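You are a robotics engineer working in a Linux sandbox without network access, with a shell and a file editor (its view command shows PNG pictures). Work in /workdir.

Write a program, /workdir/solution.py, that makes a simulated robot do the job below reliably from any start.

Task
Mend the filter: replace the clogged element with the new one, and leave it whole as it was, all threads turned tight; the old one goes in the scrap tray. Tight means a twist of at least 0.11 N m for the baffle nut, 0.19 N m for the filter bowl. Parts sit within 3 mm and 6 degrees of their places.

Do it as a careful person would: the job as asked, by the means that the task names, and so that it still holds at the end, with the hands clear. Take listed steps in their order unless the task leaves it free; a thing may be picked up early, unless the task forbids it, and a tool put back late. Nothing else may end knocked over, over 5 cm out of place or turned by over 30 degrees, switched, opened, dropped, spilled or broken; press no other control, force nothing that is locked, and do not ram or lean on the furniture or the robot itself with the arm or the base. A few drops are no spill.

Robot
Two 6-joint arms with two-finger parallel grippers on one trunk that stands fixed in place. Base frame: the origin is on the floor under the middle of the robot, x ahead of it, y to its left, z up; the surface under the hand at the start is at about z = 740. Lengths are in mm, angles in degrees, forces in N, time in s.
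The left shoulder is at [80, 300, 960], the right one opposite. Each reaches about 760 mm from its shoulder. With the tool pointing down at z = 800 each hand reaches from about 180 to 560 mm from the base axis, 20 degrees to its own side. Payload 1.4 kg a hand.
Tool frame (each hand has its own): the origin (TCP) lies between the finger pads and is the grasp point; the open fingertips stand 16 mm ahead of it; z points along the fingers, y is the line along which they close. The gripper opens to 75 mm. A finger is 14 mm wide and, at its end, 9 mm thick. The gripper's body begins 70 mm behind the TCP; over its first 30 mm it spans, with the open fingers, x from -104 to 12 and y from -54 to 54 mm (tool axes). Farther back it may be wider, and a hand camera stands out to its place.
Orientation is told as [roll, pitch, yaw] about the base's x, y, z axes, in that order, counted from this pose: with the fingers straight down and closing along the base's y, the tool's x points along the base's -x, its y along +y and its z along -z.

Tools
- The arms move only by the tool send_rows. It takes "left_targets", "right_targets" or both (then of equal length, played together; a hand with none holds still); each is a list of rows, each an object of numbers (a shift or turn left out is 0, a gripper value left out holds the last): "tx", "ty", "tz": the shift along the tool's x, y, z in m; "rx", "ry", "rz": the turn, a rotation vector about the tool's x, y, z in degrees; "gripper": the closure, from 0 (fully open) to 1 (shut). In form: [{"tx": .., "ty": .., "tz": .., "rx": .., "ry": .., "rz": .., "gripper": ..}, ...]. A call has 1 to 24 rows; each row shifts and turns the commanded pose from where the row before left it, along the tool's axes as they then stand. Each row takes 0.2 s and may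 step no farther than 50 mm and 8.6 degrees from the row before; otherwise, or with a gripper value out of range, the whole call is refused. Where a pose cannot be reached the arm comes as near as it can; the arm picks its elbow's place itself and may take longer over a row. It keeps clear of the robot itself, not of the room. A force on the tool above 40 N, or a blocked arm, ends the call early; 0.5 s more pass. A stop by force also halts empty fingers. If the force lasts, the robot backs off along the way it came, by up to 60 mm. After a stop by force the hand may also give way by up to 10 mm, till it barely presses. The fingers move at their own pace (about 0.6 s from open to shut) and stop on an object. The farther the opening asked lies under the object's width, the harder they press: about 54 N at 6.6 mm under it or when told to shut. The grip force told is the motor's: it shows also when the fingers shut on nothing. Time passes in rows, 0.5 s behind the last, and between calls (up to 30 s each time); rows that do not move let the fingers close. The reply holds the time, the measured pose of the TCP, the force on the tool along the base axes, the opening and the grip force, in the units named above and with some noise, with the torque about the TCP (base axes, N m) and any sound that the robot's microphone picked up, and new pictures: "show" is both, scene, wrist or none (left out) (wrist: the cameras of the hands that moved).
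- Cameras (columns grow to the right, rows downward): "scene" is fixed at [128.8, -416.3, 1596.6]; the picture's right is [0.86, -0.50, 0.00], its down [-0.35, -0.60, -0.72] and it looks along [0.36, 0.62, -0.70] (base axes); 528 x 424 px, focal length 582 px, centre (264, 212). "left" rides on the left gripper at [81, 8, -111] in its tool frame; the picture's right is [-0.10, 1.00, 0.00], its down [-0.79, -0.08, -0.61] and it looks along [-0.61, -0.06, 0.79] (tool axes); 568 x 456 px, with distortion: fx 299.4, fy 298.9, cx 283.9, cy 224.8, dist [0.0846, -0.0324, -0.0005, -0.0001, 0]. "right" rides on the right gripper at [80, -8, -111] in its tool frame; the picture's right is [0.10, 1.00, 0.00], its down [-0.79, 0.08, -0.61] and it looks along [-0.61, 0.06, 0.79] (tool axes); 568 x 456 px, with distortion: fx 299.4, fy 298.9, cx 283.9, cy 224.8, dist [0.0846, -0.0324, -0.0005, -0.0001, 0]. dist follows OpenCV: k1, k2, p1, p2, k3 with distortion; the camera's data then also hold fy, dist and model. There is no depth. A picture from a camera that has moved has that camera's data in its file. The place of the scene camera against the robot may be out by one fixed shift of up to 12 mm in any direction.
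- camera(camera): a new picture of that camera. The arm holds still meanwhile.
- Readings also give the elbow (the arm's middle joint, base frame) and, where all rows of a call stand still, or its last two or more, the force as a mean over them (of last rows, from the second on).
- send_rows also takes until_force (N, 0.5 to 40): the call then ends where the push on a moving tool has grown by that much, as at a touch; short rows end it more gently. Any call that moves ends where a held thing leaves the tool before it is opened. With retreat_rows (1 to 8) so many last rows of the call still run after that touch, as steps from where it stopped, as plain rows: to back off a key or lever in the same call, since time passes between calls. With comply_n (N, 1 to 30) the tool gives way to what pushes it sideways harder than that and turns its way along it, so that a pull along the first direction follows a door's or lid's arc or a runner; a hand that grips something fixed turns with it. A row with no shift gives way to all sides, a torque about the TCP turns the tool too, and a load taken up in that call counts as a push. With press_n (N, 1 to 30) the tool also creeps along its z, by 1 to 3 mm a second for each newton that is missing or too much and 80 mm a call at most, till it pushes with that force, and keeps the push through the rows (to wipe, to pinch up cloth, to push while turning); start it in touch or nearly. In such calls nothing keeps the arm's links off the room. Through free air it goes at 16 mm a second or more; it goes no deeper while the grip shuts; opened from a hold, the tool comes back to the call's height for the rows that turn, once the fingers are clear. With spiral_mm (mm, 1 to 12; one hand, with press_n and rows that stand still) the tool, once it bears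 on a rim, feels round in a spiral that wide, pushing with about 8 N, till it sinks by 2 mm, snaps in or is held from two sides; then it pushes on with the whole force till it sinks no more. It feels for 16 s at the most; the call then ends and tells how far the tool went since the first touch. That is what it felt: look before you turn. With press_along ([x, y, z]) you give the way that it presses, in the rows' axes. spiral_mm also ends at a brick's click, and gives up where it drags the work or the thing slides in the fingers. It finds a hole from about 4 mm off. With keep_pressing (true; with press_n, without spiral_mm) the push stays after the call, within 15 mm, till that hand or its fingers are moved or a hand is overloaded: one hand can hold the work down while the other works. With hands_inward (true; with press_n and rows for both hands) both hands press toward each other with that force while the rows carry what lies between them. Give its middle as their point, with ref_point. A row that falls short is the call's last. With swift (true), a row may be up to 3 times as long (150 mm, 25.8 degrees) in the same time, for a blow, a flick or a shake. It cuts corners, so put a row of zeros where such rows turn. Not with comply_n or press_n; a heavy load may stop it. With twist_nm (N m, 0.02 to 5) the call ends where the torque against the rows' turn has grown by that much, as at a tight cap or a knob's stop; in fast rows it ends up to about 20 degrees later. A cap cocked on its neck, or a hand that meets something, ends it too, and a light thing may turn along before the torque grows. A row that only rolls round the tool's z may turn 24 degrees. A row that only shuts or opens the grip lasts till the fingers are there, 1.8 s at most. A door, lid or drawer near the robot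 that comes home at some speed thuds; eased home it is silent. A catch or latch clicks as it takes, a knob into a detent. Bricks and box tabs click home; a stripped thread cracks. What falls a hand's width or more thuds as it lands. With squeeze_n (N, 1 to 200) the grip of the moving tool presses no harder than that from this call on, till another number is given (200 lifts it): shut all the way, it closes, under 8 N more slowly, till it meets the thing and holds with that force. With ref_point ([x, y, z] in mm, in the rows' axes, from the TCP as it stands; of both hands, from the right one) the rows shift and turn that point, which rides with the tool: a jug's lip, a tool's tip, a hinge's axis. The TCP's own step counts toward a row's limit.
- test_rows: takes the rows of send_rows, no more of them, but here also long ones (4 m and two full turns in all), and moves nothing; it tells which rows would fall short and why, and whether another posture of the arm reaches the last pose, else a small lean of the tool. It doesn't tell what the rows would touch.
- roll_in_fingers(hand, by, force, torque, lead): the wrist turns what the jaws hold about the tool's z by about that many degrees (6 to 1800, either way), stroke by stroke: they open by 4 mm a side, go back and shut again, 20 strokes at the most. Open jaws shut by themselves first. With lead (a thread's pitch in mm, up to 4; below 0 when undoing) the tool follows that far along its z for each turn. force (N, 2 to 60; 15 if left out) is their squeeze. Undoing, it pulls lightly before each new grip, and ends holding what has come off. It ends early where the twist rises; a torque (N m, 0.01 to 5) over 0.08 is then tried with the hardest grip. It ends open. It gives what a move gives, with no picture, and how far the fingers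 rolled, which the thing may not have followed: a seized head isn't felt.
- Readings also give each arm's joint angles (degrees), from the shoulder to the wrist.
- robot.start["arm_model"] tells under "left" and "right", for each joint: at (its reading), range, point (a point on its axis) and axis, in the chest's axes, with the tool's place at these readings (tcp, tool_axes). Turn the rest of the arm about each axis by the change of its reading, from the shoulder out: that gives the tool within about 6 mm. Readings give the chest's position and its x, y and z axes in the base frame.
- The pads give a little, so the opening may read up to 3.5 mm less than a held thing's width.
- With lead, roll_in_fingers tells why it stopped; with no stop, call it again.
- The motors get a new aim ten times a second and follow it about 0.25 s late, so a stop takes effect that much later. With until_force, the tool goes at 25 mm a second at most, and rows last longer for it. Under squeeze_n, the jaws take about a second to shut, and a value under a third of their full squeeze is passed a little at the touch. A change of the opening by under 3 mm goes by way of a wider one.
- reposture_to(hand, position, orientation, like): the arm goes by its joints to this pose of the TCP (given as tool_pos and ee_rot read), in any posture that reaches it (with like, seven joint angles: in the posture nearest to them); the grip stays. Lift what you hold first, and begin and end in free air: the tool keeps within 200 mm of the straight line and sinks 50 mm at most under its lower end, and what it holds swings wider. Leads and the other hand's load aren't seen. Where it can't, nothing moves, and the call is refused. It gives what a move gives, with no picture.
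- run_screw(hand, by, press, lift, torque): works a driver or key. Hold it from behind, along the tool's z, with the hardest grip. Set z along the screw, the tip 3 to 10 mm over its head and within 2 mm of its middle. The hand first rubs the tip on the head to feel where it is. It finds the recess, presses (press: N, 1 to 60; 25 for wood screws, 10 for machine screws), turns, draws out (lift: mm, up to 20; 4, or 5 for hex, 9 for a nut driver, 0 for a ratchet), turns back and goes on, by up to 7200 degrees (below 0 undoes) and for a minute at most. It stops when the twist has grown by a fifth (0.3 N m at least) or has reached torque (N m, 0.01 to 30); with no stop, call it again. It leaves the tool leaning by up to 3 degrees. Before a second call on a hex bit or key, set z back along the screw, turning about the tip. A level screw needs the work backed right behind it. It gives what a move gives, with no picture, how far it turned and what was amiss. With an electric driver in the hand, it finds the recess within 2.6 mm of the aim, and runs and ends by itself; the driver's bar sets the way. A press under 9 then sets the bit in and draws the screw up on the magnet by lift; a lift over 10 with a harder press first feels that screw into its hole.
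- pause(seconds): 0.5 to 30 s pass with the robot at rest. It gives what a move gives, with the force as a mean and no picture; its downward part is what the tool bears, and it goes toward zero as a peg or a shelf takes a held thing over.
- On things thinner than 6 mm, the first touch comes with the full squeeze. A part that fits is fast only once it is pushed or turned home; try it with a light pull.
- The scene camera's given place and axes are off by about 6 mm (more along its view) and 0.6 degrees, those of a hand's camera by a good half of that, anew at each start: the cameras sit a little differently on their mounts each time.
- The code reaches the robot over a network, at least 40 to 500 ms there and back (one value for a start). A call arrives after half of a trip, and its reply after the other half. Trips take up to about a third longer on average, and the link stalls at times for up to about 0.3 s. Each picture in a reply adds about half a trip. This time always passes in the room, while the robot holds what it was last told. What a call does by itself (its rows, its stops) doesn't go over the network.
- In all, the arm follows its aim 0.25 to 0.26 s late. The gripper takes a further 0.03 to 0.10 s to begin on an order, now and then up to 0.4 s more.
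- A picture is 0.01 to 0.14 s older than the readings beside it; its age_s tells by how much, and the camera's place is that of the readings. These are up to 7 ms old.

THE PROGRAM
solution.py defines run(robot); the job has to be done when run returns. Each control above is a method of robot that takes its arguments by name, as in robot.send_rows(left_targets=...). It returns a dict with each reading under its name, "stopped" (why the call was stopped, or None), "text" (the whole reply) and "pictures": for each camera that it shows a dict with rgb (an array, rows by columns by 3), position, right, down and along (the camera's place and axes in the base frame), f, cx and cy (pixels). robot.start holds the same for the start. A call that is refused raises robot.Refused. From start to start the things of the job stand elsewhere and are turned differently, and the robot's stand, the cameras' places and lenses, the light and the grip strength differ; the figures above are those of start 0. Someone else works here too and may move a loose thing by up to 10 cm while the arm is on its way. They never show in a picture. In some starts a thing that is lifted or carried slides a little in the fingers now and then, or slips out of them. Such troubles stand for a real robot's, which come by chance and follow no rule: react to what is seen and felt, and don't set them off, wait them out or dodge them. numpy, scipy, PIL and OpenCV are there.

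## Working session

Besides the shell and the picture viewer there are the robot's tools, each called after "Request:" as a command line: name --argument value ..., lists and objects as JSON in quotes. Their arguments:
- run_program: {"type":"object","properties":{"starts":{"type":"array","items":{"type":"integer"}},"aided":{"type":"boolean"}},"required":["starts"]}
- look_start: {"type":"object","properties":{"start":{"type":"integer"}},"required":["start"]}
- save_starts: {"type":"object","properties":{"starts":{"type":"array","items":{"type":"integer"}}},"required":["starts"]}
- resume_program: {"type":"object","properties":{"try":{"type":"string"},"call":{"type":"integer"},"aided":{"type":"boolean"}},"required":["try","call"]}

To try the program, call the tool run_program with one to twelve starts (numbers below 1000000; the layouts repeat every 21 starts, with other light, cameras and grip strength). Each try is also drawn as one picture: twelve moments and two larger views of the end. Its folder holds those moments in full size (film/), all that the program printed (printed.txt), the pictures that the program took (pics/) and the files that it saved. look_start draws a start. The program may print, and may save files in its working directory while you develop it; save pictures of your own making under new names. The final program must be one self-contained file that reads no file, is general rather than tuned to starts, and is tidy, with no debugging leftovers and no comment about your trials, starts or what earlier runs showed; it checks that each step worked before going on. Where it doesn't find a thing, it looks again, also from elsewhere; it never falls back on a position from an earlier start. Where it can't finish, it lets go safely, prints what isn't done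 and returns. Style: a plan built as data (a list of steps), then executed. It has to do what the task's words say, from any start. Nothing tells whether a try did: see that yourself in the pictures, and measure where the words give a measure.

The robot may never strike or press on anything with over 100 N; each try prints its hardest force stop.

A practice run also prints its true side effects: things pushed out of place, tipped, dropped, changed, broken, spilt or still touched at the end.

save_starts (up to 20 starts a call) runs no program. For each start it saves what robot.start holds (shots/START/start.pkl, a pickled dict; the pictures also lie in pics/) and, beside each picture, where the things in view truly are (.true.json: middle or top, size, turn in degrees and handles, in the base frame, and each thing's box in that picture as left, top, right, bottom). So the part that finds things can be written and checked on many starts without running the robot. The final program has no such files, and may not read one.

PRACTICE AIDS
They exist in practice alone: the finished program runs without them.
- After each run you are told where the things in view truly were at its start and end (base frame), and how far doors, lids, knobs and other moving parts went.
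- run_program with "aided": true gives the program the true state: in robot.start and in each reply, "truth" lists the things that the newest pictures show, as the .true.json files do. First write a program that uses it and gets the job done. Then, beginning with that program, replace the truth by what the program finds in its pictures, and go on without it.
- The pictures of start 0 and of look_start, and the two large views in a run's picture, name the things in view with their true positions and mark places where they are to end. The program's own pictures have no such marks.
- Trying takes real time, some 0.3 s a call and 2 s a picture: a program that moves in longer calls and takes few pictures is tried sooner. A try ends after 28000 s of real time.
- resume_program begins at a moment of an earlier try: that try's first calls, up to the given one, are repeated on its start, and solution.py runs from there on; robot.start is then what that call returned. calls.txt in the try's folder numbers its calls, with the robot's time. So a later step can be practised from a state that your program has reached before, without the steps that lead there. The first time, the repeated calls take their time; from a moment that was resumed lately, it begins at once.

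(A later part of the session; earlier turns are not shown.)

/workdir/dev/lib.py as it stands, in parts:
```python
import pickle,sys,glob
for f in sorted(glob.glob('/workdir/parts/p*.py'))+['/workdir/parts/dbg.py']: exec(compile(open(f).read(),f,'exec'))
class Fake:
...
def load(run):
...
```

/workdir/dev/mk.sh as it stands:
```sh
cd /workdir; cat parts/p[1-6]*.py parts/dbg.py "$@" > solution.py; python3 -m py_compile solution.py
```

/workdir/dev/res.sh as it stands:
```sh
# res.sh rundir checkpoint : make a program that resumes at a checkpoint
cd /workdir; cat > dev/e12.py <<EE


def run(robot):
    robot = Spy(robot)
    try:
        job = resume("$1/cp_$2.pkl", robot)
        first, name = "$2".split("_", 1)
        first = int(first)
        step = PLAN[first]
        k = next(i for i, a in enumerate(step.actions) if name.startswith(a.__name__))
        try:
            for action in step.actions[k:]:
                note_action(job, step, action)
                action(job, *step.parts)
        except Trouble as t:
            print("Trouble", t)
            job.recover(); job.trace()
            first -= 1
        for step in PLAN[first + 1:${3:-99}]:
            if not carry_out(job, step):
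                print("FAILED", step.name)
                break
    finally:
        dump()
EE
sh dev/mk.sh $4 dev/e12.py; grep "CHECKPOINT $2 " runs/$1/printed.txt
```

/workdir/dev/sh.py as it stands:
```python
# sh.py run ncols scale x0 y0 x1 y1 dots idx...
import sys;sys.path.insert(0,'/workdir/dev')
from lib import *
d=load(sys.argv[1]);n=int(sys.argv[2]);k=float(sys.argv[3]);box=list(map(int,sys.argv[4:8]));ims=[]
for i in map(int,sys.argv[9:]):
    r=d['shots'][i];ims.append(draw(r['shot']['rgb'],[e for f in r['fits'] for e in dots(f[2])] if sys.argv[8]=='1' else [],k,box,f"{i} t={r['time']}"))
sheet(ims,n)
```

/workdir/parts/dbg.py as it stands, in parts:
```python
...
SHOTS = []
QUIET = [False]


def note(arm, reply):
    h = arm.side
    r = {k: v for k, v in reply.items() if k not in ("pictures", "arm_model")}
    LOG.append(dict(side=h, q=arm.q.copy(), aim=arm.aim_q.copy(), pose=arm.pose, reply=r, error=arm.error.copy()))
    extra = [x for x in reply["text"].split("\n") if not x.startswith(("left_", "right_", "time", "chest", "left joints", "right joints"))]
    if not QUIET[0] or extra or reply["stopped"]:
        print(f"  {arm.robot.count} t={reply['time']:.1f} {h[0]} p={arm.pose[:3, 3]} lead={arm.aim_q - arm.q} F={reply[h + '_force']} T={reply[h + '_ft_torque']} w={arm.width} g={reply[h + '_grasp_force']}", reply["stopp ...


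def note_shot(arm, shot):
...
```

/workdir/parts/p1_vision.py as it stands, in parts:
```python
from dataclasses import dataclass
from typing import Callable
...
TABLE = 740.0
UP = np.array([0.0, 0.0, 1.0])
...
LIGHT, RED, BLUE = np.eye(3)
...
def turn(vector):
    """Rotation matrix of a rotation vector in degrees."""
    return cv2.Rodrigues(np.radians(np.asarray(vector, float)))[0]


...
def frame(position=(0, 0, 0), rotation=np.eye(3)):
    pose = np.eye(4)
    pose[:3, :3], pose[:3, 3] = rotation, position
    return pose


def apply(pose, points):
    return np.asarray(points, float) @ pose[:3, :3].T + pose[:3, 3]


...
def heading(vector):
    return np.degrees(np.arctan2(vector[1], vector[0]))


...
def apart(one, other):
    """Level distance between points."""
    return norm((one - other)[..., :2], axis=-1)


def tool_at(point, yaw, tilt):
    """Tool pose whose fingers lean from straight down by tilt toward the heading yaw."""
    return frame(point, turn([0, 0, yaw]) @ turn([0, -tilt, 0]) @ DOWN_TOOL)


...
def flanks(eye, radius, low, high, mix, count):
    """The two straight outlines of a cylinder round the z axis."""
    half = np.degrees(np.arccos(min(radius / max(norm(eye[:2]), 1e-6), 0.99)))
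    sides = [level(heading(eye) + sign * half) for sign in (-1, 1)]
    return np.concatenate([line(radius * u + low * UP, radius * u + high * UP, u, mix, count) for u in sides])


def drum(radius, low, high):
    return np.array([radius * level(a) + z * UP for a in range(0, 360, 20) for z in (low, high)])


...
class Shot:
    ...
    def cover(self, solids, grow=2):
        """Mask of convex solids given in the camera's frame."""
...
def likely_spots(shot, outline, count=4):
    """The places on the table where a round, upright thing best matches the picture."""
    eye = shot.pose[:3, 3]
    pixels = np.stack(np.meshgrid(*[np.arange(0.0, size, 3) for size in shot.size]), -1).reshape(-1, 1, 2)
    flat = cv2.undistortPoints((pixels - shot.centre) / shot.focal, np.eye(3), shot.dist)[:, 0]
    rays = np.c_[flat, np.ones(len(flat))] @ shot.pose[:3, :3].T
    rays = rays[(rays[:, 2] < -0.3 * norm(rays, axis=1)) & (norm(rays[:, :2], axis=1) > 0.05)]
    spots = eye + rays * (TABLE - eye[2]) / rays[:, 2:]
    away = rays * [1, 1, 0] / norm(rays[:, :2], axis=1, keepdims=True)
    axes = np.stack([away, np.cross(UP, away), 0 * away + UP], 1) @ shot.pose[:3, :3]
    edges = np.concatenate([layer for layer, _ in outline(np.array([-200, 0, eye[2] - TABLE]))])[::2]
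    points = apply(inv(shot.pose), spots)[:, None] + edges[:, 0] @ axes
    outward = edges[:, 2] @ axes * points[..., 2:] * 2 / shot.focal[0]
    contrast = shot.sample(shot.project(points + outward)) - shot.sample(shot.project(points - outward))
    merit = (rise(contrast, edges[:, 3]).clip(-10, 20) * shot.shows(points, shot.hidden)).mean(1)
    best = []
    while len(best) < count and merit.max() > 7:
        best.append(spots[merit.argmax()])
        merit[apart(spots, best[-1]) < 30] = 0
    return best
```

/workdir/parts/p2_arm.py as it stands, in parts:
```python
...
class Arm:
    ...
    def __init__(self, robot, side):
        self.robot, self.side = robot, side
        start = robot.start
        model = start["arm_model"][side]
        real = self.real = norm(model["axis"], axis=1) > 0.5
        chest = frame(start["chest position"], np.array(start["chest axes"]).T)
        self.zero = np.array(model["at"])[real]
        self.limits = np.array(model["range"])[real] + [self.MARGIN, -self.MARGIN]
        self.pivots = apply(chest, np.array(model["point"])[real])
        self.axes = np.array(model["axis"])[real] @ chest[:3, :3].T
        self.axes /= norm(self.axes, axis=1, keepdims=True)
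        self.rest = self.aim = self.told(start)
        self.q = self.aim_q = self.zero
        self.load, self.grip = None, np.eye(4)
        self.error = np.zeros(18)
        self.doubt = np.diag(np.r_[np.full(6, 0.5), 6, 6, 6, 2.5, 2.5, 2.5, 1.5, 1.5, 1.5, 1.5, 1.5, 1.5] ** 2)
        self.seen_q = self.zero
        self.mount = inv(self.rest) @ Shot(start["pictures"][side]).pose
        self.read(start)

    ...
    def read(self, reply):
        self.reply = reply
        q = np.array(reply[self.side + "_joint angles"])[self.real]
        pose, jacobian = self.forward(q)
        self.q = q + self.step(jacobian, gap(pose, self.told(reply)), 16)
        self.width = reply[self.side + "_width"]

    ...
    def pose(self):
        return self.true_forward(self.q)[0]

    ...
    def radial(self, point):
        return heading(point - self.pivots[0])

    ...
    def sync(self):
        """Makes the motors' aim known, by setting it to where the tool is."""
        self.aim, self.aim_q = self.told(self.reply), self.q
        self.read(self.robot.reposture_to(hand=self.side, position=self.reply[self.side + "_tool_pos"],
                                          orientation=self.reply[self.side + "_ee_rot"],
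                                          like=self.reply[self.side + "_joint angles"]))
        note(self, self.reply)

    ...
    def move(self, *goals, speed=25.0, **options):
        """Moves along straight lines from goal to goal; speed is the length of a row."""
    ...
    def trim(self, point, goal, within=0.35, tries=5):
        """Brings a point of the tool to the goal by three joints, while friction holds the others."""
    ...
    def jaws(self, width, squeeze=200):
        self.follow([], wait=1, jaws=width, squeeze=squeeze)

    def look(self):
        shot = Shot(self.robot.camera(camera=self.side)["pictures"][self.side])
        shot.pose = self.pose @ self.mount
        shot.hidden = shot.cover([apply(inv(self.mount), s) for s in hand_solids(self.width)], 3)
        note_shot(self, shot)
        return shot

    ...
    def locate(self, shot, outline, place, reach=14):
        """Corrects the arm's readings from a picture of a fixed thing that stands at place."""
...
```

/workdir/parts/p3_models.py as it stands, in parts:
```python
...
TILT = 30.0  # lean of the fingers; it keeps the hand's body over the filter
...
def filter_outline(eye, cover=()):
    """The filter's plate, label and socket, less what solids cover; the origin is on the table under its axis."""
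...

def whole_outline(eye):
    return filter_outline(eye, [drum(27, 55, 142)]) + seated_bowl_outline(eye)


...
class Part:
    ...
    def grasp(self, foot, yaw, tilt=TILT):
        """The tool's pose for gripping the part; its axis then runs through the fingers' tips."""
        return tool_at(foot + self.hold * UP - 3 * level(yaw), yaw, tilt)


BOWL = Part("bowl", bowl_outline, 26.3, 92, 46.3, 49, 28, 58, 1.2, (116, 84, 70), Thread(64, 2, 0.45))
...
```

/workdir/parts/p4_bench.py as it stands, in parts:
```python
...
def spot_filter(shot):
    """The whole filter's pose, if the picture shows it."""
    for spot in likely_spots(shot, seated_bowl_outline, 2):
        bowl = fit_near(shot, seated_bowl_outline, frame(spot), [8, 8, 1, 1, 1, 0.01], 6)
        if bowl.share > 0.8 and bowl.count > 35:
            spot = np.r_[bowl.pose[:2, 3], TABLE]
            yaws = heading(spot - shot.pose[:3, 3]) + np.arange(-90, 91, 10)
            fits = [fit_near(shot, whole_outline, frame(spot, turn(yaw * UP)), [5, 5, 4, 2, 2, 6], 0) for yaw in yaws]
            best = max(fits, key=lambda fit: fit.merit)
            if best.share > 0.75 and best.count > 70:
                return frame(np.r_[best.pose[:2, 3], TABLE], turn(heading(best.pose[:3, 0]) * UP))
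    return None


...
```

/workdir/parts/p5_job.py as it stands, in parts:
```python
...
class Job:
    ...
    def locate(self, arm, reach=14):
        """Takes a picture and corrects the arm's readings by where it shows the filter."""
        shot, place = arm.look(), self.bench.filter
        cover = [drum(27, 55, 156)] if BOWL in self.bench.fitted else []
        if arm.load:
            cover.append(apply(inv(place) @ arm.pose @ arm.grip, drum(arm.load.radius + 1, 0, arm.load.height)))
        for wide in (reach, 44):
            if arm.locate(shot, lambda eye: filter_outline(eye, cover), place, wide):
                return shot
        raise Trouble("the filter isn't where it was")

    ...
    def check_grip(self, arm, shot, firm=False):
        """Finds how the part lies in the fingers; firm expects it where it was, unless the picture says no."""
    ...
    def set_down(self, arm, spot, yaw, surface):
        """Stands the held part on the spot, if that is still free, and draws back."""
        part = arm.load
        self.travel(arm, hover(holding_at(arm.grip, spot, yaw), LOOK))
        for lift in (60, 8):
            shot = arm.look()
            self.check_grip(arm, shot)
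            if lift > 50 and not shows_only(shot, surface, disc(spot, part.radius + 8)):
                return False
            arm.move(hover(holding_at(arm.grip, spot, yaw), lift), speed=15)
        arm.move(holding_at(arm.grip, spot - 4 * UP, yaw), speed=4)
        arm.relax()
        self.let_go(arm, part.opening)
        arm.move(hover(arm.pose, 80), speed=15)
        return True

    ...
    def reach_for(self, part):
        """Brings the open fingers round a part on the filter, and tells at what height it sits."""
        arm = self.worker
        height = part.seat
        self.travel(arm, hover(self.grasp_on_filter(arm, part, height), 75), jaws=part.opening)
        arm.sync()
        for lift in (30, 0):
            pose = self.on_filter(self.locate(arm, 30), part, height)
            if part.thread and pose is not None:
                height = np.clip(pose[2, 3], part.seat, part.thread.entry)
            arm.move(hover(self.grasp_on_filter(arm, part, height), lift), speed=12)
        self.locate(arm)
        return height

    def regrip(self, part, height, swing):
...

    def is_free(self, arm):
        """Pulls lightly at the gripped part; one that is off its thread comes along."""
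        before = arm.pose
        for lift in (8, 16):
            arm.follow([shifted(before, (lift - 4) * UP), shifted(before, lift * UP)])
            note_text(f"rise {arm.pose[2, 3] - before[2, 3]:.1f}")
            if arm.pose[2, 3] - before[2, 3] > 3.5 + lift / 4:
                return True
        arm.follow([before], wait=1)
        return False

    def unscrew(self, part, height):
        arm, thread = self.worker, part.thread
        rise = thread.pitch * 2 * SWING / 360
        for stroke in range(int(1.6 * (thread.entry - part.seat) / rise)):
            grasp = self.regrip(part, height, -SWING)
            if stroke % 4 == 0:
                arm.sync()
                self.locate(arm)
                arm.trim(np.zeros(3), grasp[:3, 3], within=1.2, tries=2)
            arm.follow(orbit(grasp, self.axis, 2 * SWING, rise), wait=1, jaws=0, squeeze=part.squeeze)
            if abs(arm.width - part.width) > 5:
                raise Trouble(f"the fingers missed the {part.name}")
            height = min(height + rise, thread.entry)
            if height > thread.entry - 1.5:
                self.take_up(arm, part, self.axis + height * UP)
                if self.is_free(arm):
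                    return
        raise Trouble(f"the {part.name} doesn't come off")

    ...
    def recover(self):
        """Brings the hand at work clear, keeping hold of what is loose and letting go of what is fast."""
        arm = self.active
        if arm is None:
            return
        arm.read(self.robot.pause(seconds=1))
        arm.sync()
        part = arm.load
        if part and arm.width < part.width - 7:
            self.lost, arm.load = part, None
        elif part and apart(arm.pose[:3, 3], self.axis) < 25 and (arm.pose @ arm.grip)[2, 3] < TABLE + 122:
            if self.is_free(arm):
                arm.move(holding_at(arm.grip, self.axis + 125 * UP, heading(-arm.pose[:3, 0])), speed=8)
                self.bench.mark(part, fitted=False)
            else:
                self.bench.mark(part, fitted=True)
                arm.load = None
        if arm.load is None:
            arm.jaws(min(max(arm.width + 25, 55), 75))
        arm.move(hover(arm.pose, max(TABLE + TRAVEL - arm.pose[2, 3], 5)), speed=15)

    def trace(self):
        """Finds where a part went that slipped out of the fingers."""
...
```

```bash
cd /workdir && for s in 0 1 5 7 14; do echo == $s; grep -E "=====|Trouble|tray\?|best_pose|rise" runs/025_start$s/printed.txt | cut -c1-150 | head -32; done
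```

```text
== 0
===== survey the bench 0_get_ready t = 0.0 wall 10:30:32 cpu 1 MB 98
===== survey the bench 0_find_filter t = 10.7 wall 10:30:46 cpu 1 MB 104
===== survey the bench 0_map_bench t = 14.2 wall 10:30:55 cpu 4 MB 189
    tray? (527.5, 317.5) (135.0, 105.0) 90.0 521
    tray? (527.5, 315.0) (130.0, 105.0) 90.0 515
===== survey the bench 0_choose_worker t = 27.4 wall 10:31:14 cpu 8 MB 208
===== unscrew the bowl 1_take_off t = 27.4 wall 10:31:14 cpu 8 MB 208
Trouble at 'unscrew the bowl': the filter isn't where it was.
===== unscrew the bowl 1_take_off t = 49.9 wall 10:31:41 cpu 9 MB 208
Trouble at 'unscrew the bowl': the filter isn't where it was.
===== unscrew the bowl 1_take_off t = 71.0 wall 10:32:10 cpu 11 MB 208
Trouble at 'unscrew the bowl': the filter isn't where it was.
===== unscrew the bowl 1_take_off t = 92.5 wall 10:32:40 cpu 13 MB 208
Trouble at 'unscrew the bowl': the filter isn't where it was.
===== unscrew the bowl 1_take_off t = 113.7 wall 10:33:11 cpu 14 MB 208
Trouble at 'unscrew the bowl': the filter isn't where it was.
===== let go safely 99_recover t = 128.0 wall 10:33:33 cpu 16 MB 208
===== let go safely 99_finish t = 134.9 wall 10:33:41 cpu 16 MB 208
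== 1
===== survey the bench 0_get_ready t = 0.0 wall 10:30:32 cpu 1 MB 98
===== survey the bench 0_find_filter t = 10.5 wall 10:30:46 cpu 1 MB 104
===== survey the bench 0_map_bench t = 14.0 wall 10:30:54 cpu 3 MB 188
    tray? (598.7500610351562, 58.74995803833008) (137.8858184814453, 106.06600952148438) 45.0 521
    tray? (599.5724487304688, 60.10096740722656) (136.95101928710938, 102.59142303466797) 43.02506637573242 480
    tray? (563.539794921875, 80.5973129272461) (105.83109283447266, 25.399465560913086) 41.18592834472656 92
    tray? (617.6922607421875, 8.461526870727539) (83.20503234863281, 19.414506912231445) 33.6900634765625 46
===== survey the bench 0_choose_worker t = 30.3 wall 10:31:19 cpu 8 MB 207
===== unscrew the bowl 1_take_off t = 30.3 wall 10:31:19 cpu 8 MB 207
    rise 1.3
    rise 1.8
    rise 1.4
    rise 1.8
    rise 1.2
    rise 1.6
    rise 7.9
===== unscrew the bowl 1_set_aside t = 175.1 wall 10:35:39 cpu 12 MB 207
    best_pose left merit -25.0 at [541.27 186.77 789.36] yaw -13 tilt 27
    best_pose left merit -24.2 at [ 344.5  -201.56  788.93] yaw -76 tilt 27
===== screw the bowl on 2_take_off t = 196.8 wall 10:36:26 cpu 13 MB 207
===== screw the bowl on 2_fetch t = 196.8 wall 10:36:26 cpu 13 MB 207
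    best_pose left merit -25.0 at [ 348.82 -195.64  788.33] yaw -60 tilt 30
===== screw the bowl on 2_put_on t = 231.7 wall 10:37:16 cpu 18 MB 207
    rise 1.8
    rise 2.3
===== screw the bowl on 2_run_down t = 262.3 wall 10:38:09 cpu 21 MB 207
===== screw the bowl on 2_tighten t = 356.2 wall 10:40:35 cpu 23 MB 207
===== screw the bowl on 2_leave_seated t = 384.2 wall 10:41:41 cpu 23 MB 207
===== take the hands away 3_finish t = 390.4 wall 10:41:52 cpu 24 MB 207
== 5
===== survey the bench 0_get_ready t = 0.0 wall 10:30:54 cpu 1 MB 98
===== survey the bench 0_find_filter t = 9.8 wall 10:31:07 cpu 1 MB 104
===== survey the bench 0_map_bench t = 13.0 wall 10:31:12 cpu 3 MB 188
    tray? (523.5786743164062, 217.3984832763672) (138.93174743652344, 104.3769302368164) 94.08561658859253 515
    tray? (527.5, 207.5) (115.0, 105.0) 90.0 364
    tray? (527.5, 217.5) (135.0, 105.0) 90.0 500
===== survey the bench 0_choose_worker t = 27.7 wall 10:31:32 cpu 7 MB 209
===== unscrew the bowl 1_take_off t = 27.7 wall 10:31:32 cpu 7 MB 209
Trouble at 'unscrew the bowl': the filter isn't where it was.
===== unscrew the bowl 1_take_off t = 52.8 wall 10:32:07 cpu 9 MB 209
Trouble at 'unscrew the bowl': the filter isn't where it was.
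===== unscrew the bowl 1_take_off t = 72.3 wall 10:32:36 cpu 11 MB 209
Trouble at 'unscrew the bowl': the filter isn't where it was.
===== unscrew the bowl 1_take_off t = 91.4 wall 10:33:04 cpu 12 MB 209
Trouble at 'unscrew the bowl': the filter isn't where it was.
===== unscrew the bowl 1_take_off t = 110.7 wall 10:33:30 cpu 14 MB 209
Trouble at 'unscrew the bowl': the filter isn't where it was.
===== let go safely 99_recover t = 123.7 wall 10:33:50 cpu 15 MB 209
===== let go safely 99_finish t = 130.0 wall 10:33:57 cpu 16 MB 209
== 7
===== survey the bench 0_get_ready t = 0.0 wall 10:30:32 cpu 1 MB 98
===== survey the bench 0_find_filter t = 10.7 wall 10:30:46 cpu 2 MB 104
===== survey the bench 0_map_bench t = 14.3 wall 10:30:55 cpu 4 MB 188
    tray? (520.0, 267.5) (135.0, 100.0) 90.0 516
    tray? (520.0, 257.5) (115.0, 100.0) 90.0 444
===== survey the bench 0_choose_worker t = 27.5 wall 10:31:13 cpu 8 MB 208
===== unscrew the bowl 1_take_off t = 27.5 wall 10:31:13 cpu 8 MB 208
Trouble at 'unscrew the bowl': the filter isn't where it was.
===== unscrew the bowl 1_take_off t = 50.0 wall 10:31:39 cpu 10 MB 208
Trouble at 'unscrew the bowl': the filter isn't where it was.
===== unscrew the bowl 1_take_off t = 121.3 wall 10:33:50 cpu 12 MB 208
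Trouble at 'unscrew the bowl': the filter isn't where it was.
===== unscrew the bowl 1_take_off t = 142.9 wall 10:34:25 cpu 14 MB 208
Trouble at 'unscrew the bowl': the filter isn't where it was.
===== unscrew the bowl 1_take_off t = 164.5 wall 10:34:56 cpu 16 MB 208
Trouble at 'unscrew the bowl': the filter isn't where it was.
===== let go safely 99_recover t = 178.8 wall 10:35:20 cpu 17 MB 208
===== let go safely 99_finish t = 185.9 wall 10:35:27 cpu 17 MB 208
== 14
===== survey the bench 0_get_ready t = 0.0 wall 10:30:54 cpu 1 MB 98
===== survey the bench 0_find_filter t = 11.1 wall 10:31:11 cpu 2 MB 104
===== survey the bench 0_map_bench t = 14.4 wall 10:31:17 cpu 4 MB 189
    tray? (537.5, 214.99996948242188) (139.99996948242188, 104.99998474121094) 90.0 514
    tray? (535.0, 202.5) (115.0, 100.0) 90.0 423
    tray? (538.185546875, 217.58245849609375) (138.03929138183594, 101.94019317626953) 87.39744567871094 469
===== survey the bench 0_choose_worker t = 30.1 wall 10:31:37 cpu 7 MB 207
===== unscrew the bowl 1_take_off t = 30.1 wall 10:31:37 cpu 8 MB 207
    rise 1.8
    rise 1.6
    rise 1.6
    rise 1.6
Trouble at 'unscrew the bowl': the filter isn't where it was.
===== unscrew the bowl 1_take_off t = 160.7 wall 10:35:22 cpu 11 MB 207
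    rise 8.6
===== unscrew the bowl 1_set_aside t = 189.1 wall 10:36:15 cpu 14 MB 207
    best_pose left merit -25.0 at [396.01 150.81 787.97] yaw -24 tilt 27
    best_pose left merit -25.0 at [406.3  175.21 787.68] yaw -20 tilt 27
    best_pose left merit -25.0 at [376.3  130.79 787.73] yaw -28 tilt 27
    best_pose left merit -25.0 at [ 391.87 -112.78  787.78] yaw -51 tilt 27
    best_pose left merit -25.0 at [411.12 199.95 787.78] yaw -16 tilt 27
    best_pose left merit -25.0 at [ 391.93 -137.79  787.73] yaw -53 tilt 27
===== screw the bowl on 2_take_off t = 222.5 wall 10:37:22 cpu 17 MB 207
===== screw the bowl on 2_fetch t = 222.5 wall 10:37:22 cpu 17 MB 207
    best_pose left merit -25.0 at [ 395.5  -129.97  788.72] yaw -52 tilt 30
===== screw the bowl on 2_put_on t = 254.3 wall 10:37:54 cpu 20 MB 207
    rise 2.5
    rise 2.0
===== screw the bowl on 2_run_down t = 284.1 wall 10:39:02 cpu 23 MB 207
===== screw the bowl on 2_tighten t = 377.3 wall 10:41:40 cpu 25 MB 207
===== screw the bowl on 2_leave_seated t = 406.4 wall 10:42:39 cpu 25 MB 207
===== take the hands away 3_finish t = 412.2 wall 10:42:51 cpu 25 MB 207
```

```bash
cd /workdir && python3 - <<'E'
import sys;sys.path.insert(0,'dev')
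from lib import *
d=load('025_start14')
for i,r in enumerate(d['shots']): print(i,r['time'],r['pose'][:3,3],r['width'],[(f[0],round(f[3],2)) for f in r['fits']][:3]) if 15<i<33 else None
E
python3 dev/sh.py 025_start14 4 0.8 0 0 568 456 1 10 12 13 20 21 22 23 24 25 26 27 28
```

```text
16 170.1 [499.61  17.89 850.38] 75.2 [('locate', np.float64(0.98))]
17 174.8 [502.45  17.6  853.17] 75.2 [('locate', np.float64(1.0))]
18 189.1 [499.45  19.39 910.52] 46.0 [('locate', np.float64(0.96)), ('near', np.float64(1.0))]
19 193.4 [336.19 174.4  902.02] 46.0 [('near', np.float64(0.98))]
20 195.9 [345.05 195.77 901.83] 46.0 [('near', np.float64(0.96))]
21 198.8 [318.92 162.22 900.87] 46.0 [('near', np.float64(0.96))]
22 202.7 [351.76 -60.95 894.17] 46.0 [('near', np.float64(0.98))]
23 206.9 [349.32 217.24 902.9 ] 46.0 [('near', np.float64(0.98))]
24 211.3 [357.15 -89.61 903.65] 46.0 [('near', np.float64(0.98))]
25 213.9 [ 372.21 -109.36  842.89] 46.0 [('near', np.float64(0.96))]
26 222.5 [ 369.09 -105.09  869.88] 74.8 [('near', np.float64(1.0))]
27 230.0 [ 302.96 -182.36  986.95] 74.9 [('locate', np.float64(1.0)), ('near', np.float64(1.0)), ('near', np.float64(1.0))]
28 240.4 [356.86 -80.48 903.45] 74.8 [('near', np.float64(1.0))]
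29 242.7 [ 370.57 -103.85  864.07] 74.8 [('near', np.float64(1.0))]
30 246.7 [ 392.15 -133.1   792.77] 74.8 [('near', np.float64(0.96))]
31 254.3 [ 389.01 -130.75  805.37] 45.9 [('near', np.float64(0.96))]
32 259.1 [483.97  23.03 940.37] 45.9 [('locate', np.float64(1.0)), ('near', np.float64(0.96))]
```

View /workdir/dev/z.png

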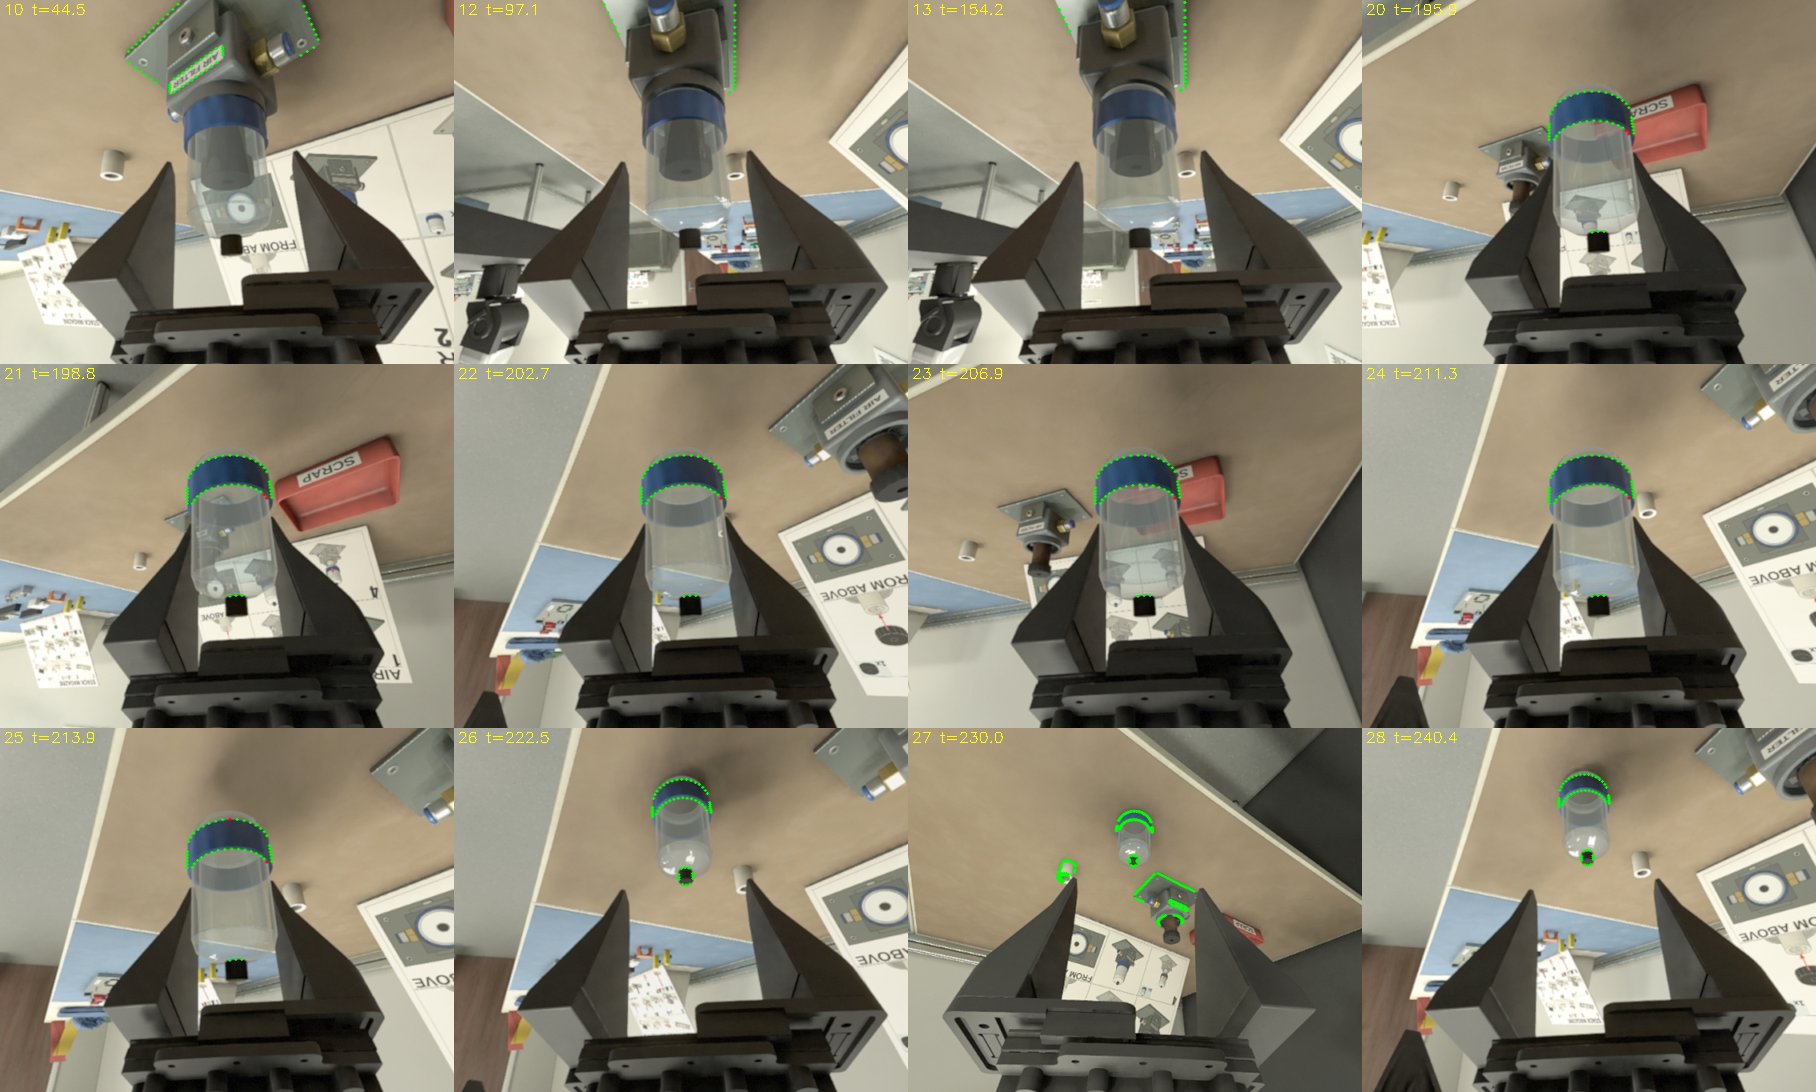

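```bash
cd /workdir && cat > dev/ed.py <<'E'
P1,P2,P3,P4,P5,P6=['/workdir/parts/'+n for n in ('p1_vision.py','p2_arm.py','p3_models.py','p4_bench.py','p5_job.py','p6_plan.py')]
def sub(path, old, new, count=1):
    s=open(path).read(); assert s.count(old)==count, (path, s.count(old), old); open(path,'w').write(s.replace(old,new))
E
python3 - <<'E'
exec(open('/workdir/dev/ed.py').read())
sub(P4,'''                return frame(np.r_[best.pose[:2, 3], TABLE], turn(heading(best.pose[:3, 0]) * UP))
''','''                eye = shot.pose[:3, 3]
                upright = frame(eye, turn(np.degrees(np.cross(best.pose[:3, 2], UP)))) @ frame(-eye) @ best.pose
                return frame(np.r_[upright[:2, 3], TABLE], turn(heading(upright[:3, 0]) * UP))
''')
sub(P4,'''    """The whole filter's pose, if the picture shows it."""''','''    """The whole filter's pose, if the picture shows it; a lean in the picture is the camera's own."""''')
sub(P3,'''def whole_outline(eye):''','''def capped_outline(eye):
    """The filter with the bowl anywhere on its thread."""
    return filter_outline(eye, [drum(27, 55, 156)]) + [(flanks(eye, 26.25, 75, 85, -BLUE, 6), [])]


def whole_outline(eye):''')
sub(P5,'''        cover = [drum(27, 55, 156)] if BOWL in self.bench.fitted else []
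        if arm.load:
            cover.append(apply(inv(place) @ arm.pose @ arm.grip, drum(arm.load.radius + 1, 0, arm.load.height)))
        for wide in (reach, 44):
            if arm.locate(shot, lambda eye: filter_outline(eye, cover), place, wide):
                return shot
''','''        cover = [apply(inv(place), solid) for solid in arm.load_solids()]
        outline = capped_outline if BOWL in self.bench.fitted else lambda eye: filter_outline(eye, cover)
        for wide in (reach, 44):
            if arm.locate(shot, outline, place, wide):
                return shot
''')
sub(P2,'''    def look(self):''','''    def load_solids(self):
        """What the fingers hold, as solids in the room."""
        return [apply(self.pose @ self.grip, drum(self.load.radius + 1, 0, self.load.height))] if self.load else []

    def look(self):''')
sub(P5,'''            self.check_grip(arm, shot)
            if lift > 50''','''            self.check_grip(arm, shot)
            shot.hidden |= shot.cover([apply(inv(shot.pose), solid) for solid in arm.load_solids()])
            if lift > 50''')
sub(P5,'''            if stroke % 4 == 0:
                arm.sync()
                self.locate(arm)
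                arm.trim(np.zeros(3), grasp[:3, 3], within=1.2, tries=2)
''','''            if stroke % 4 == 0:
                self.recentre(grasp)
''',2)
sub(P5,'''            self.locate(arm)
            arm.trim(np.zeros(3), grasp[:3, 3], within=1.0, tries=2)
''','''            self.recentre(grasp)
''')
sub(P5,'''    def is_free(self, arm):''','''    def recentre(self, grasp):
        """Between strokes: corrects the readings if enough of the filter shows, and centres the open fingers."""
        self.worker.sync()
        with suppress(Trouble):
            self.locate(self.worker)
        self.worker.trim(np.zeros(3), grasp[:3, 3], within=1.2, tries=2)

    def is_free(self, arm):''')
sub(P1,'from dataclasses','from contextlib import suppress\nfrom dataclasses')
sub(P5,'''            arm.jaws(min(max(arm.width + 25, 55), 75))
''','''            arm.jaws(min(max(arm.width + 25, 55), 75))
            if apart(arm.pose[:3, 3], self.axis) < 25:
                arm.move(tool_at(arm.pose[:3, 3], arm.radial(self.axis), TILT))
''')
sub(P2,"np.full(6, 0.5), 6, 6, 6,","np.full(6, 0.5), 8, 8, 6,")
s=open('/workdir/parts/dbg.py').read()
s=s.replace("QUIET = [False]\n","""QUIET = [False]
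_print = print


def print(*a, **k):
    if __name__ == "<run_path>":
        with open("debug.txt", "a") as f:
            _print(*a, file=f)
        if not str(a[0]).startswith(("Trouble", "Not done", "The ", "FAILED")):
            return
    _print(*a, **k)
""")
open('/workdir/parts/dbg.py','w').write(s)
E
sed -i 's/printed.txt/debug.txt/' dev/res.sh
sh dev/mk.sh dev/whole.py
```

```text
(no output)
```

Request:
run_program --starts '[0,4,5,7,9,10,11,13]' --aided true

```text
start 0: the program ran to its end; ended at 579 s after 241 calls; force stops 0; side effects: none; picture: runs/026_start0/film.png
truly, at the start (base frame, mm): element middle [517.0, 20.0, 756.0], turned -23.0 degrees; baffle nut middle [498.0, 120.0, 842.0], turned -90.0 degrees; filter bowl middle [498.0, 120.0, 844.0], turned -90.0 degrees; clogged element middle [498.0, 120.0, 820.0], turned -90.0 degrees; scrap tray top [528.0, 320.0, 744.0], turned -90.0 degrees; scrap tray middle [528.0, 320.0, 757.0], turned -90.0 degrees; feed cylinder middle [498.0, -533.0, 754.0], turned -90.0 degrees; leaflet middle [718.0, 111.0, 873.0], turned -91.0 degrees; light sensor middle [652.0, -555.0, 761.0], turned -90.0 degrees; pusher middle [588.0, -597.0, 752.0], turned -90.0 degrees
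truly, at the end (base frame, mm): element middle [430.0, -140.0, 756.0], turned -81.0 degrees; baffle nut middle [387.0, 150.0, 746.0], turned -114.0 degrees; filter bowl middle [376.0, -1.0, 786.0], turned -92.0 degrees; clogged element middle [528.0, 318.0, 760.0], turned -66.0 degrees; scrap tray top [528.0, 320.0, 744.0], turned -90.0 degrees; scrap tray middle [528.0, 320.0, 757.0], turned -90.0 degrees; feed cylinder middle [498.0, -533.0, 754.0], turned -90.0 degrees
Trouble at 'fit the new element': the filter isn't where it was.
Trouble at 'fit the new element': the filter isn't where it was.
Trouble at 'fit the new element': the filter isn't where it was.
Trouble at 'fit the new element': the filter isn't where it was.
Trouble at 'fit the new element': the filter isn't where it was.
Not done: fit the new element; screw the baffle nut on; screw the bowl on; take the hands away.

start 4: the program ran to its end; ended at 598 s after 264 calls; force stops 0; side effects: none; picture: runs/026_start4/film.png
truly, at the start (base frame, mm): element middle [571.0, 8.0, 756.0], turned 30.0 degrees; baffle nut middle [498.0, 120.0, 842.0], turned -90.0 degrees; filter bowl middle [498.0, 120.0, 844.0], turned -90.0 degrees; clogged element middle [498.0, 120.0, 820.0], turned -90.0 degrees; scrap tray top [528.0, 320.0, 744.0], turned -90.0 degrees; scrap tray middle [528.0, 320.0, 757.0], turned -90.0 degrees; feed cylinder middle [498.0, -533.0, 754.0], turned -90.0 degrees; light sensor middle [652.0, -555.0, 761.0], turned -90.0 degrees; pusher middle [588.0, -597.0, 752.0], turned -90.0 degrees
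truly, at the end (base frame, mm): element middle [425.0, -140.0, 756.0], turned 8.0 degrees; baffle nut middle [383.0, 135.0, 746.0], turned -114.0 degrees; filter bowl middle [378.0, 3.0, 786.0], turned -81.0 degrees; clogged element middle [531.0, 319.0, 760.0], turned -66.0 degrees; scrap tray top [528.0, 320.0, 744.0], turned -90.0 degrees; scrap tray middle [528.0, 320.0, 757.0], turned -90.0 degrees; feed cylinder middle [498.0, -533.0, 754.0], turned -90.0 degrees
Trouble at 'unscrew the bowl': the left arm fell short.
Trouble at 'fit the new element': the filter isn't where it was.
Trouble at 'fit the new element': the filter isn't where it was.
Trouble at 'fit the new element': the filter isn't where it was.
Trouble at 'fit the new element': the filter isn't where it was.
Trouble at 'fit the new element': the filter isn't where it was.
Trouble at 'let go safely': the new element doesn't stand where it was put.
Not done: fit the new element; screw the baffle nut on; screw the bowl on; take the hands away.

start 5: the program ran to its end; ended at 1040 s after 687 calls; force stops 0; side effects: none; picture: runs/026_start5/film.png
truly, at the start (base frame, mm): element middle [533.0, -249.0, 756.0], turned -97.0 degrees; baffle nut middle [498.0, 20.0, 842.0], turned -90.0 degrees; filter bowl middle [498.0, 20.0, 844.0], turned -90.0 degrees; clogged element middle [498.0, 20.0, 820.0], turned -90.0 degrees; scrap tray top [528.0, 220.0, 744.0], turned -90.0 degrees; scrap tray middle [528.0, 220.0, 757.0], turned -90.0 degrees; feed cylinder middle [498.0, -633.0, 754.0], turned -90.0 degrees; light sensor middle [652.0, -590.0, 761.0], turned -90.0 degrees; light sensor middle [652.0, -655.0, 761.0], turned -90.0 degrees
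truly, at the end (base frame, mm): element middle [498.0, 21.0, 820.0], turned -93.0 degrees; baffle nut middle [376.0, 16.0, 746.0], turned -120.0 degrees; filter bowl middle [386.0, 160.0, 786.0], turned -68.0 degrees; clogged element middle [526.0, 224.0, 760.0], turned -67.0 degrees; scrap tray top [528.0, 220.0, 744.0], turned -90.0 degrees; scrap tray middle [528.0, 220.0, 757.0], turned -90.0 degrees
Trouble at 'screw the baffle nut on': the baffle nut doesn't go into its place.
Trouble at 'screw the baffle nut on': the baffle nut doesn't go into its place.
Trouble at 'screw the baffle nut on': the baffle nut doesn't go into its place.
Trouble at 'screw the baffle nut on': the baffle nut doesn't go into its place.
Trouble at 'screw the baffle nut on': the baffle nut doesn't go into its place.
Not done: screw the baffle nut on; screw the bowl on; take the hands away.

start 7: the program ran to its end; ended at 1206 s after 527 calls; force stops 0; side effects: none; picture: runs/026_start7/film.png
truly, at the start (base frame, mm): element middle [448.0, -176.0, 756.0], turned -10.0 degrees; baffle nut middle [498.0, 70.0, 842.0], turned -90.0 degrees; filter bowl middle [498.0, 70.0, 844.0], turned -90.0 degrees; clogged element middle [498.0, 70.0, 820.0], turned -90.0 degrees; scrap tray top [528.0, 270.0, 744.0], turned -90.0 degrees; scrap tray middle [528.0, 270.0, 757.0], turned -90.0 degrees; feed cylinder middle [498.0, -583.0, 754.0], turned -90.0 degrees; light sensor middle [652.0, -605.0, 761.0], turned -90.0 degrees; pusher middle [588.0, -647.0, 752.0], turned -90.0 degrees
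truly, at the end (base frame, mm): element middle [498.0, 70.0, 820.0], turned -4.0 degrees; baffle nut middle [498.0, 70.0, 842.0], turned -126.0 degrees; filter bowl middle [498.0, 70.0, 844.0], turned -60.0 degrees; clogged element middle [530.0, 270.0, 760.0], turned -66.0 degrees; scrap tray top [528.0, 270.0, 744.0], turned -90.0 degrees; scrap tray middle [528.0, 270.0, 757.0], turned -90.0 degrees; feed cylinder middle [498.0, -583.0, 754.0], turned -90.0 degrees
Trouble at 'screw the bowl on': the filter isn't where it was.
Trouble at 'screw the bowl on': the filter isn't where it was.
The filter is mended.

start 9: the program ran to its end; ended at 1235 s after 590 calls; force stops 0; side effects: none; picture: runs/026_start9/film.png
truly, at the start (base frame, mm): element middle [369.0, -175.0, 756.0], turned -159.0 degrees; baffle nut middle [437.0, -55.0, 842.0], turned -135.0 degrees; filter bowl middle [437.0, -55.0, 844.0], turned -135.0 degrees; clogged element middle [437.0, -55.0, 820.0], turned -135.0 degrees; scrap tray top [600.0, 65.0, 744.0], turned -135.0 degrees; scrap tray middle [600.0, 65.0, 757.0], turned -135.0 degrees; leaflet middle [714.0, -178.0, 873.0], turned -129.0 degrees
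truly, at the end (base frame, mm): element middle [436.0, -55.0, 820.0], turned -145.0 degrees; baffle nut middle [437.0, -55.0, 842.0], turned -128.0 degrees; filter bowl middle [437.0, -55.0, 844.0], turned -108.0 degrees; clogged element middle [600.0, 69.0, 760.0], turned -110.0 degrees; scrap tray top [600.0, 65.0, 744.0], turned -135.0 degrees
Trouble at 'screw the baffle nut on': the baffle nut has been moved.
Trouble at 'screw the baffle nut on': the baffle nut has been moved.
Trouble at 'screw the bowl on': the filter isn't where it was.
The filter is mended.

start 10: the program ran to its end; ended at 682 s after 313 calls; force stops 0; side effects: none; picture: runs/026_start10/film.png
truly, at the start (base frame, mm): element middle [509.0, -205.0, 756.0], turned 103.0 degrees; baffle nut middle [437.0, -55.0, 842.0], turned -135.0 degrees; filter bowl middle [437.0, -55.0, 844.0], turned -135.0 degrees; clogged element middle [437.0, -55.0, 820.0], turned -135.0 degrees; scrap tray top [600.0, 65.0, 744.0], turned -135.0 degrees; leaflet middle [646.0, -319.0, 873.0], turned -129.0 degrees; scrap tray middle [600.0, 65.0, 757.0], turned -135.0 degrees
truly, at the end (base frame, mm): element middle [438.0, -55.0, 820.0], turned 100.0 degrees; baffle nut middle [288.0, -40.0, 746.0], turned -176.0 degrees; filter bowl middle [448.0, 116.0, 786.0], turned -101.0 degrees; clogged element middle [603.0, 76.0, 760.0], turned -113.0 degrees; scrap tray top [600.0, 65.0, 744.0], turned -135.0 degrees; leaflet middle [646.0, -319.0, 873.0], turned -129.0 degrees; feed cylinder middle [-24.0, -517.0, 754.0], turned -135.0 degrees; scrap tray middle [600.0, 65.0, 757.0], turned -135.0 degrees
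Trouble at 'screw the baffle nut on': the baffle nut has been moved.
Trouble at 'screw the baffle nut on': the baffle nut has been moved.
Trouble at 'screw the baffle nut on': the baffle nut has been moved.
Trouble at 'screw the baffle nut on': the baffle nut has been moved.
Trouble at 'screw the baffle nut on': the baffle nut has been moved.
Not done: screw the baffle nut on; screw the bowl on; take the hands away.

start 11: the program ran to its end; ended at 1205 s after 462 calls; force stops 0; side effects: none; picture: runs/026_start11/film.png
truly, at the start (base frame, mm): element middle [319.0, -92.0, 756.0], turned -153.0 degrees; baffle nut middle [437.0, -55.0, 842.0], turned -135.0 degrees; filter bowl middle [437.0, -55.0, 844.0], turned -135.0 degrees; clogged element middle [437.0, -55.0, 820.0], turned -135.0 degrees; scrap tray top [600.0, 65.0, 744.0], turned -135.0 degrees; scrap tray middle [600.0, 65.0, 757.0], turned -135.0 degrees; leaflet middle [639.0, -252.0, 873.0], turned -155.0 degrees
truly, at the end (base frame, mm): element middle [437.0, -55.0, 820.0], turned -79.0 degrees; baffle nut middle [437.0, -55.0, 842.0], turned -153.0 degrees; filter bowl middle [437.0, -55.0, 844.0], turned -115.0 degrees; clogged element middle [606.0, 70.0, 760.0], turned -101.0 degrees; scrap tray top [600.0, 65.0, 744.0], turned -135.0 degrees; leaflet middle [639.0, -252.0, 873.0], turned -155.0 degrees
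Trouble at 'scrap the clogged element': the left arm stopped: stopped in row 12 (left hand): the held thing left the tool; the commanded pose is now the measured one.
The filter is mended.

start 13: the program ran to its end; ended at 198 s after 90 calls; force stops 0; side effects: filter bowl is still touched; picture: runs/026_start13/film.png
truly, at the start (base frame, mm): element middle [451.0, -237.0, 756.0], turned 166.0 degrees; baffle nut middle [498.0, 20.0, 842.0], turned -90.0 degrees; filter bowl middle [498.0, 20.0, 844.0], turned -90.0 degrees; clogged element middle [498.0, 20.0, 820.0], turned -90.0 degrees; scrap tray top [528.0, 220.0, 744.0], turned -90.0 degrees; scrap tray middle [528.0, 220.0, 757.0], turned -90.0 degrees; light sensor middle [652.0, -590.0, 761.0], turned -90.0 degrees
truly, at the end (base frame, mm): element middle [451.0, -237.0, 756.0], turned 166.0 degrees; baffle nut middle [498.0, 20.0, 842.0], turned -90.0 degrees; filter bowl middle [495.0, 23.0, 898.0], turned -8.0 degrees; clogged element middle [498.0, 20.0, 820.0], turned -90.0 degrees; scrap tray middle [528.0, 220.0, 757.0], turned -90.0 degrees; leaflet middle [814.0, 62.0, 873.0], turned -85.0 degrees; feed cylinder middle [498.0, -633.0, 754.0], turned -90.0 degrees
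The left camera doesn't show the fingers clearly.
Trouble at 'unscrew the bowl': a pose is out of the left arm's reach.
Trouble at 'unscrew the bowl': a pose is out of the left arm's reach.
Trouble at 'unscrew the bowl': a pose is out of the left arm's reach.
Trouble at 'unscrew the bowl': a pose is out of the left arm's reach.
Trouble at 'unscrew the bowl': a pose is out of the left arm's reach.
Trouble at 'let go safely': a pose is out of the left arm's reach.
Trouble at 'let go safely': a pose is out of the left arm's reach.
Trouble at 'let go safely': a pose is out of the left arm's reach.
Trouble at 'let go safely': a pose is out of the left arm's reach.
Trouble at 'let go safely': a pose is out of the left arm's reach.
Not done: unscrew the bowl; unscrew the baffle nut; scrap the clogged element; fit the new element; screw the baffle nut on; screw the bowl on; take the hands away.
```

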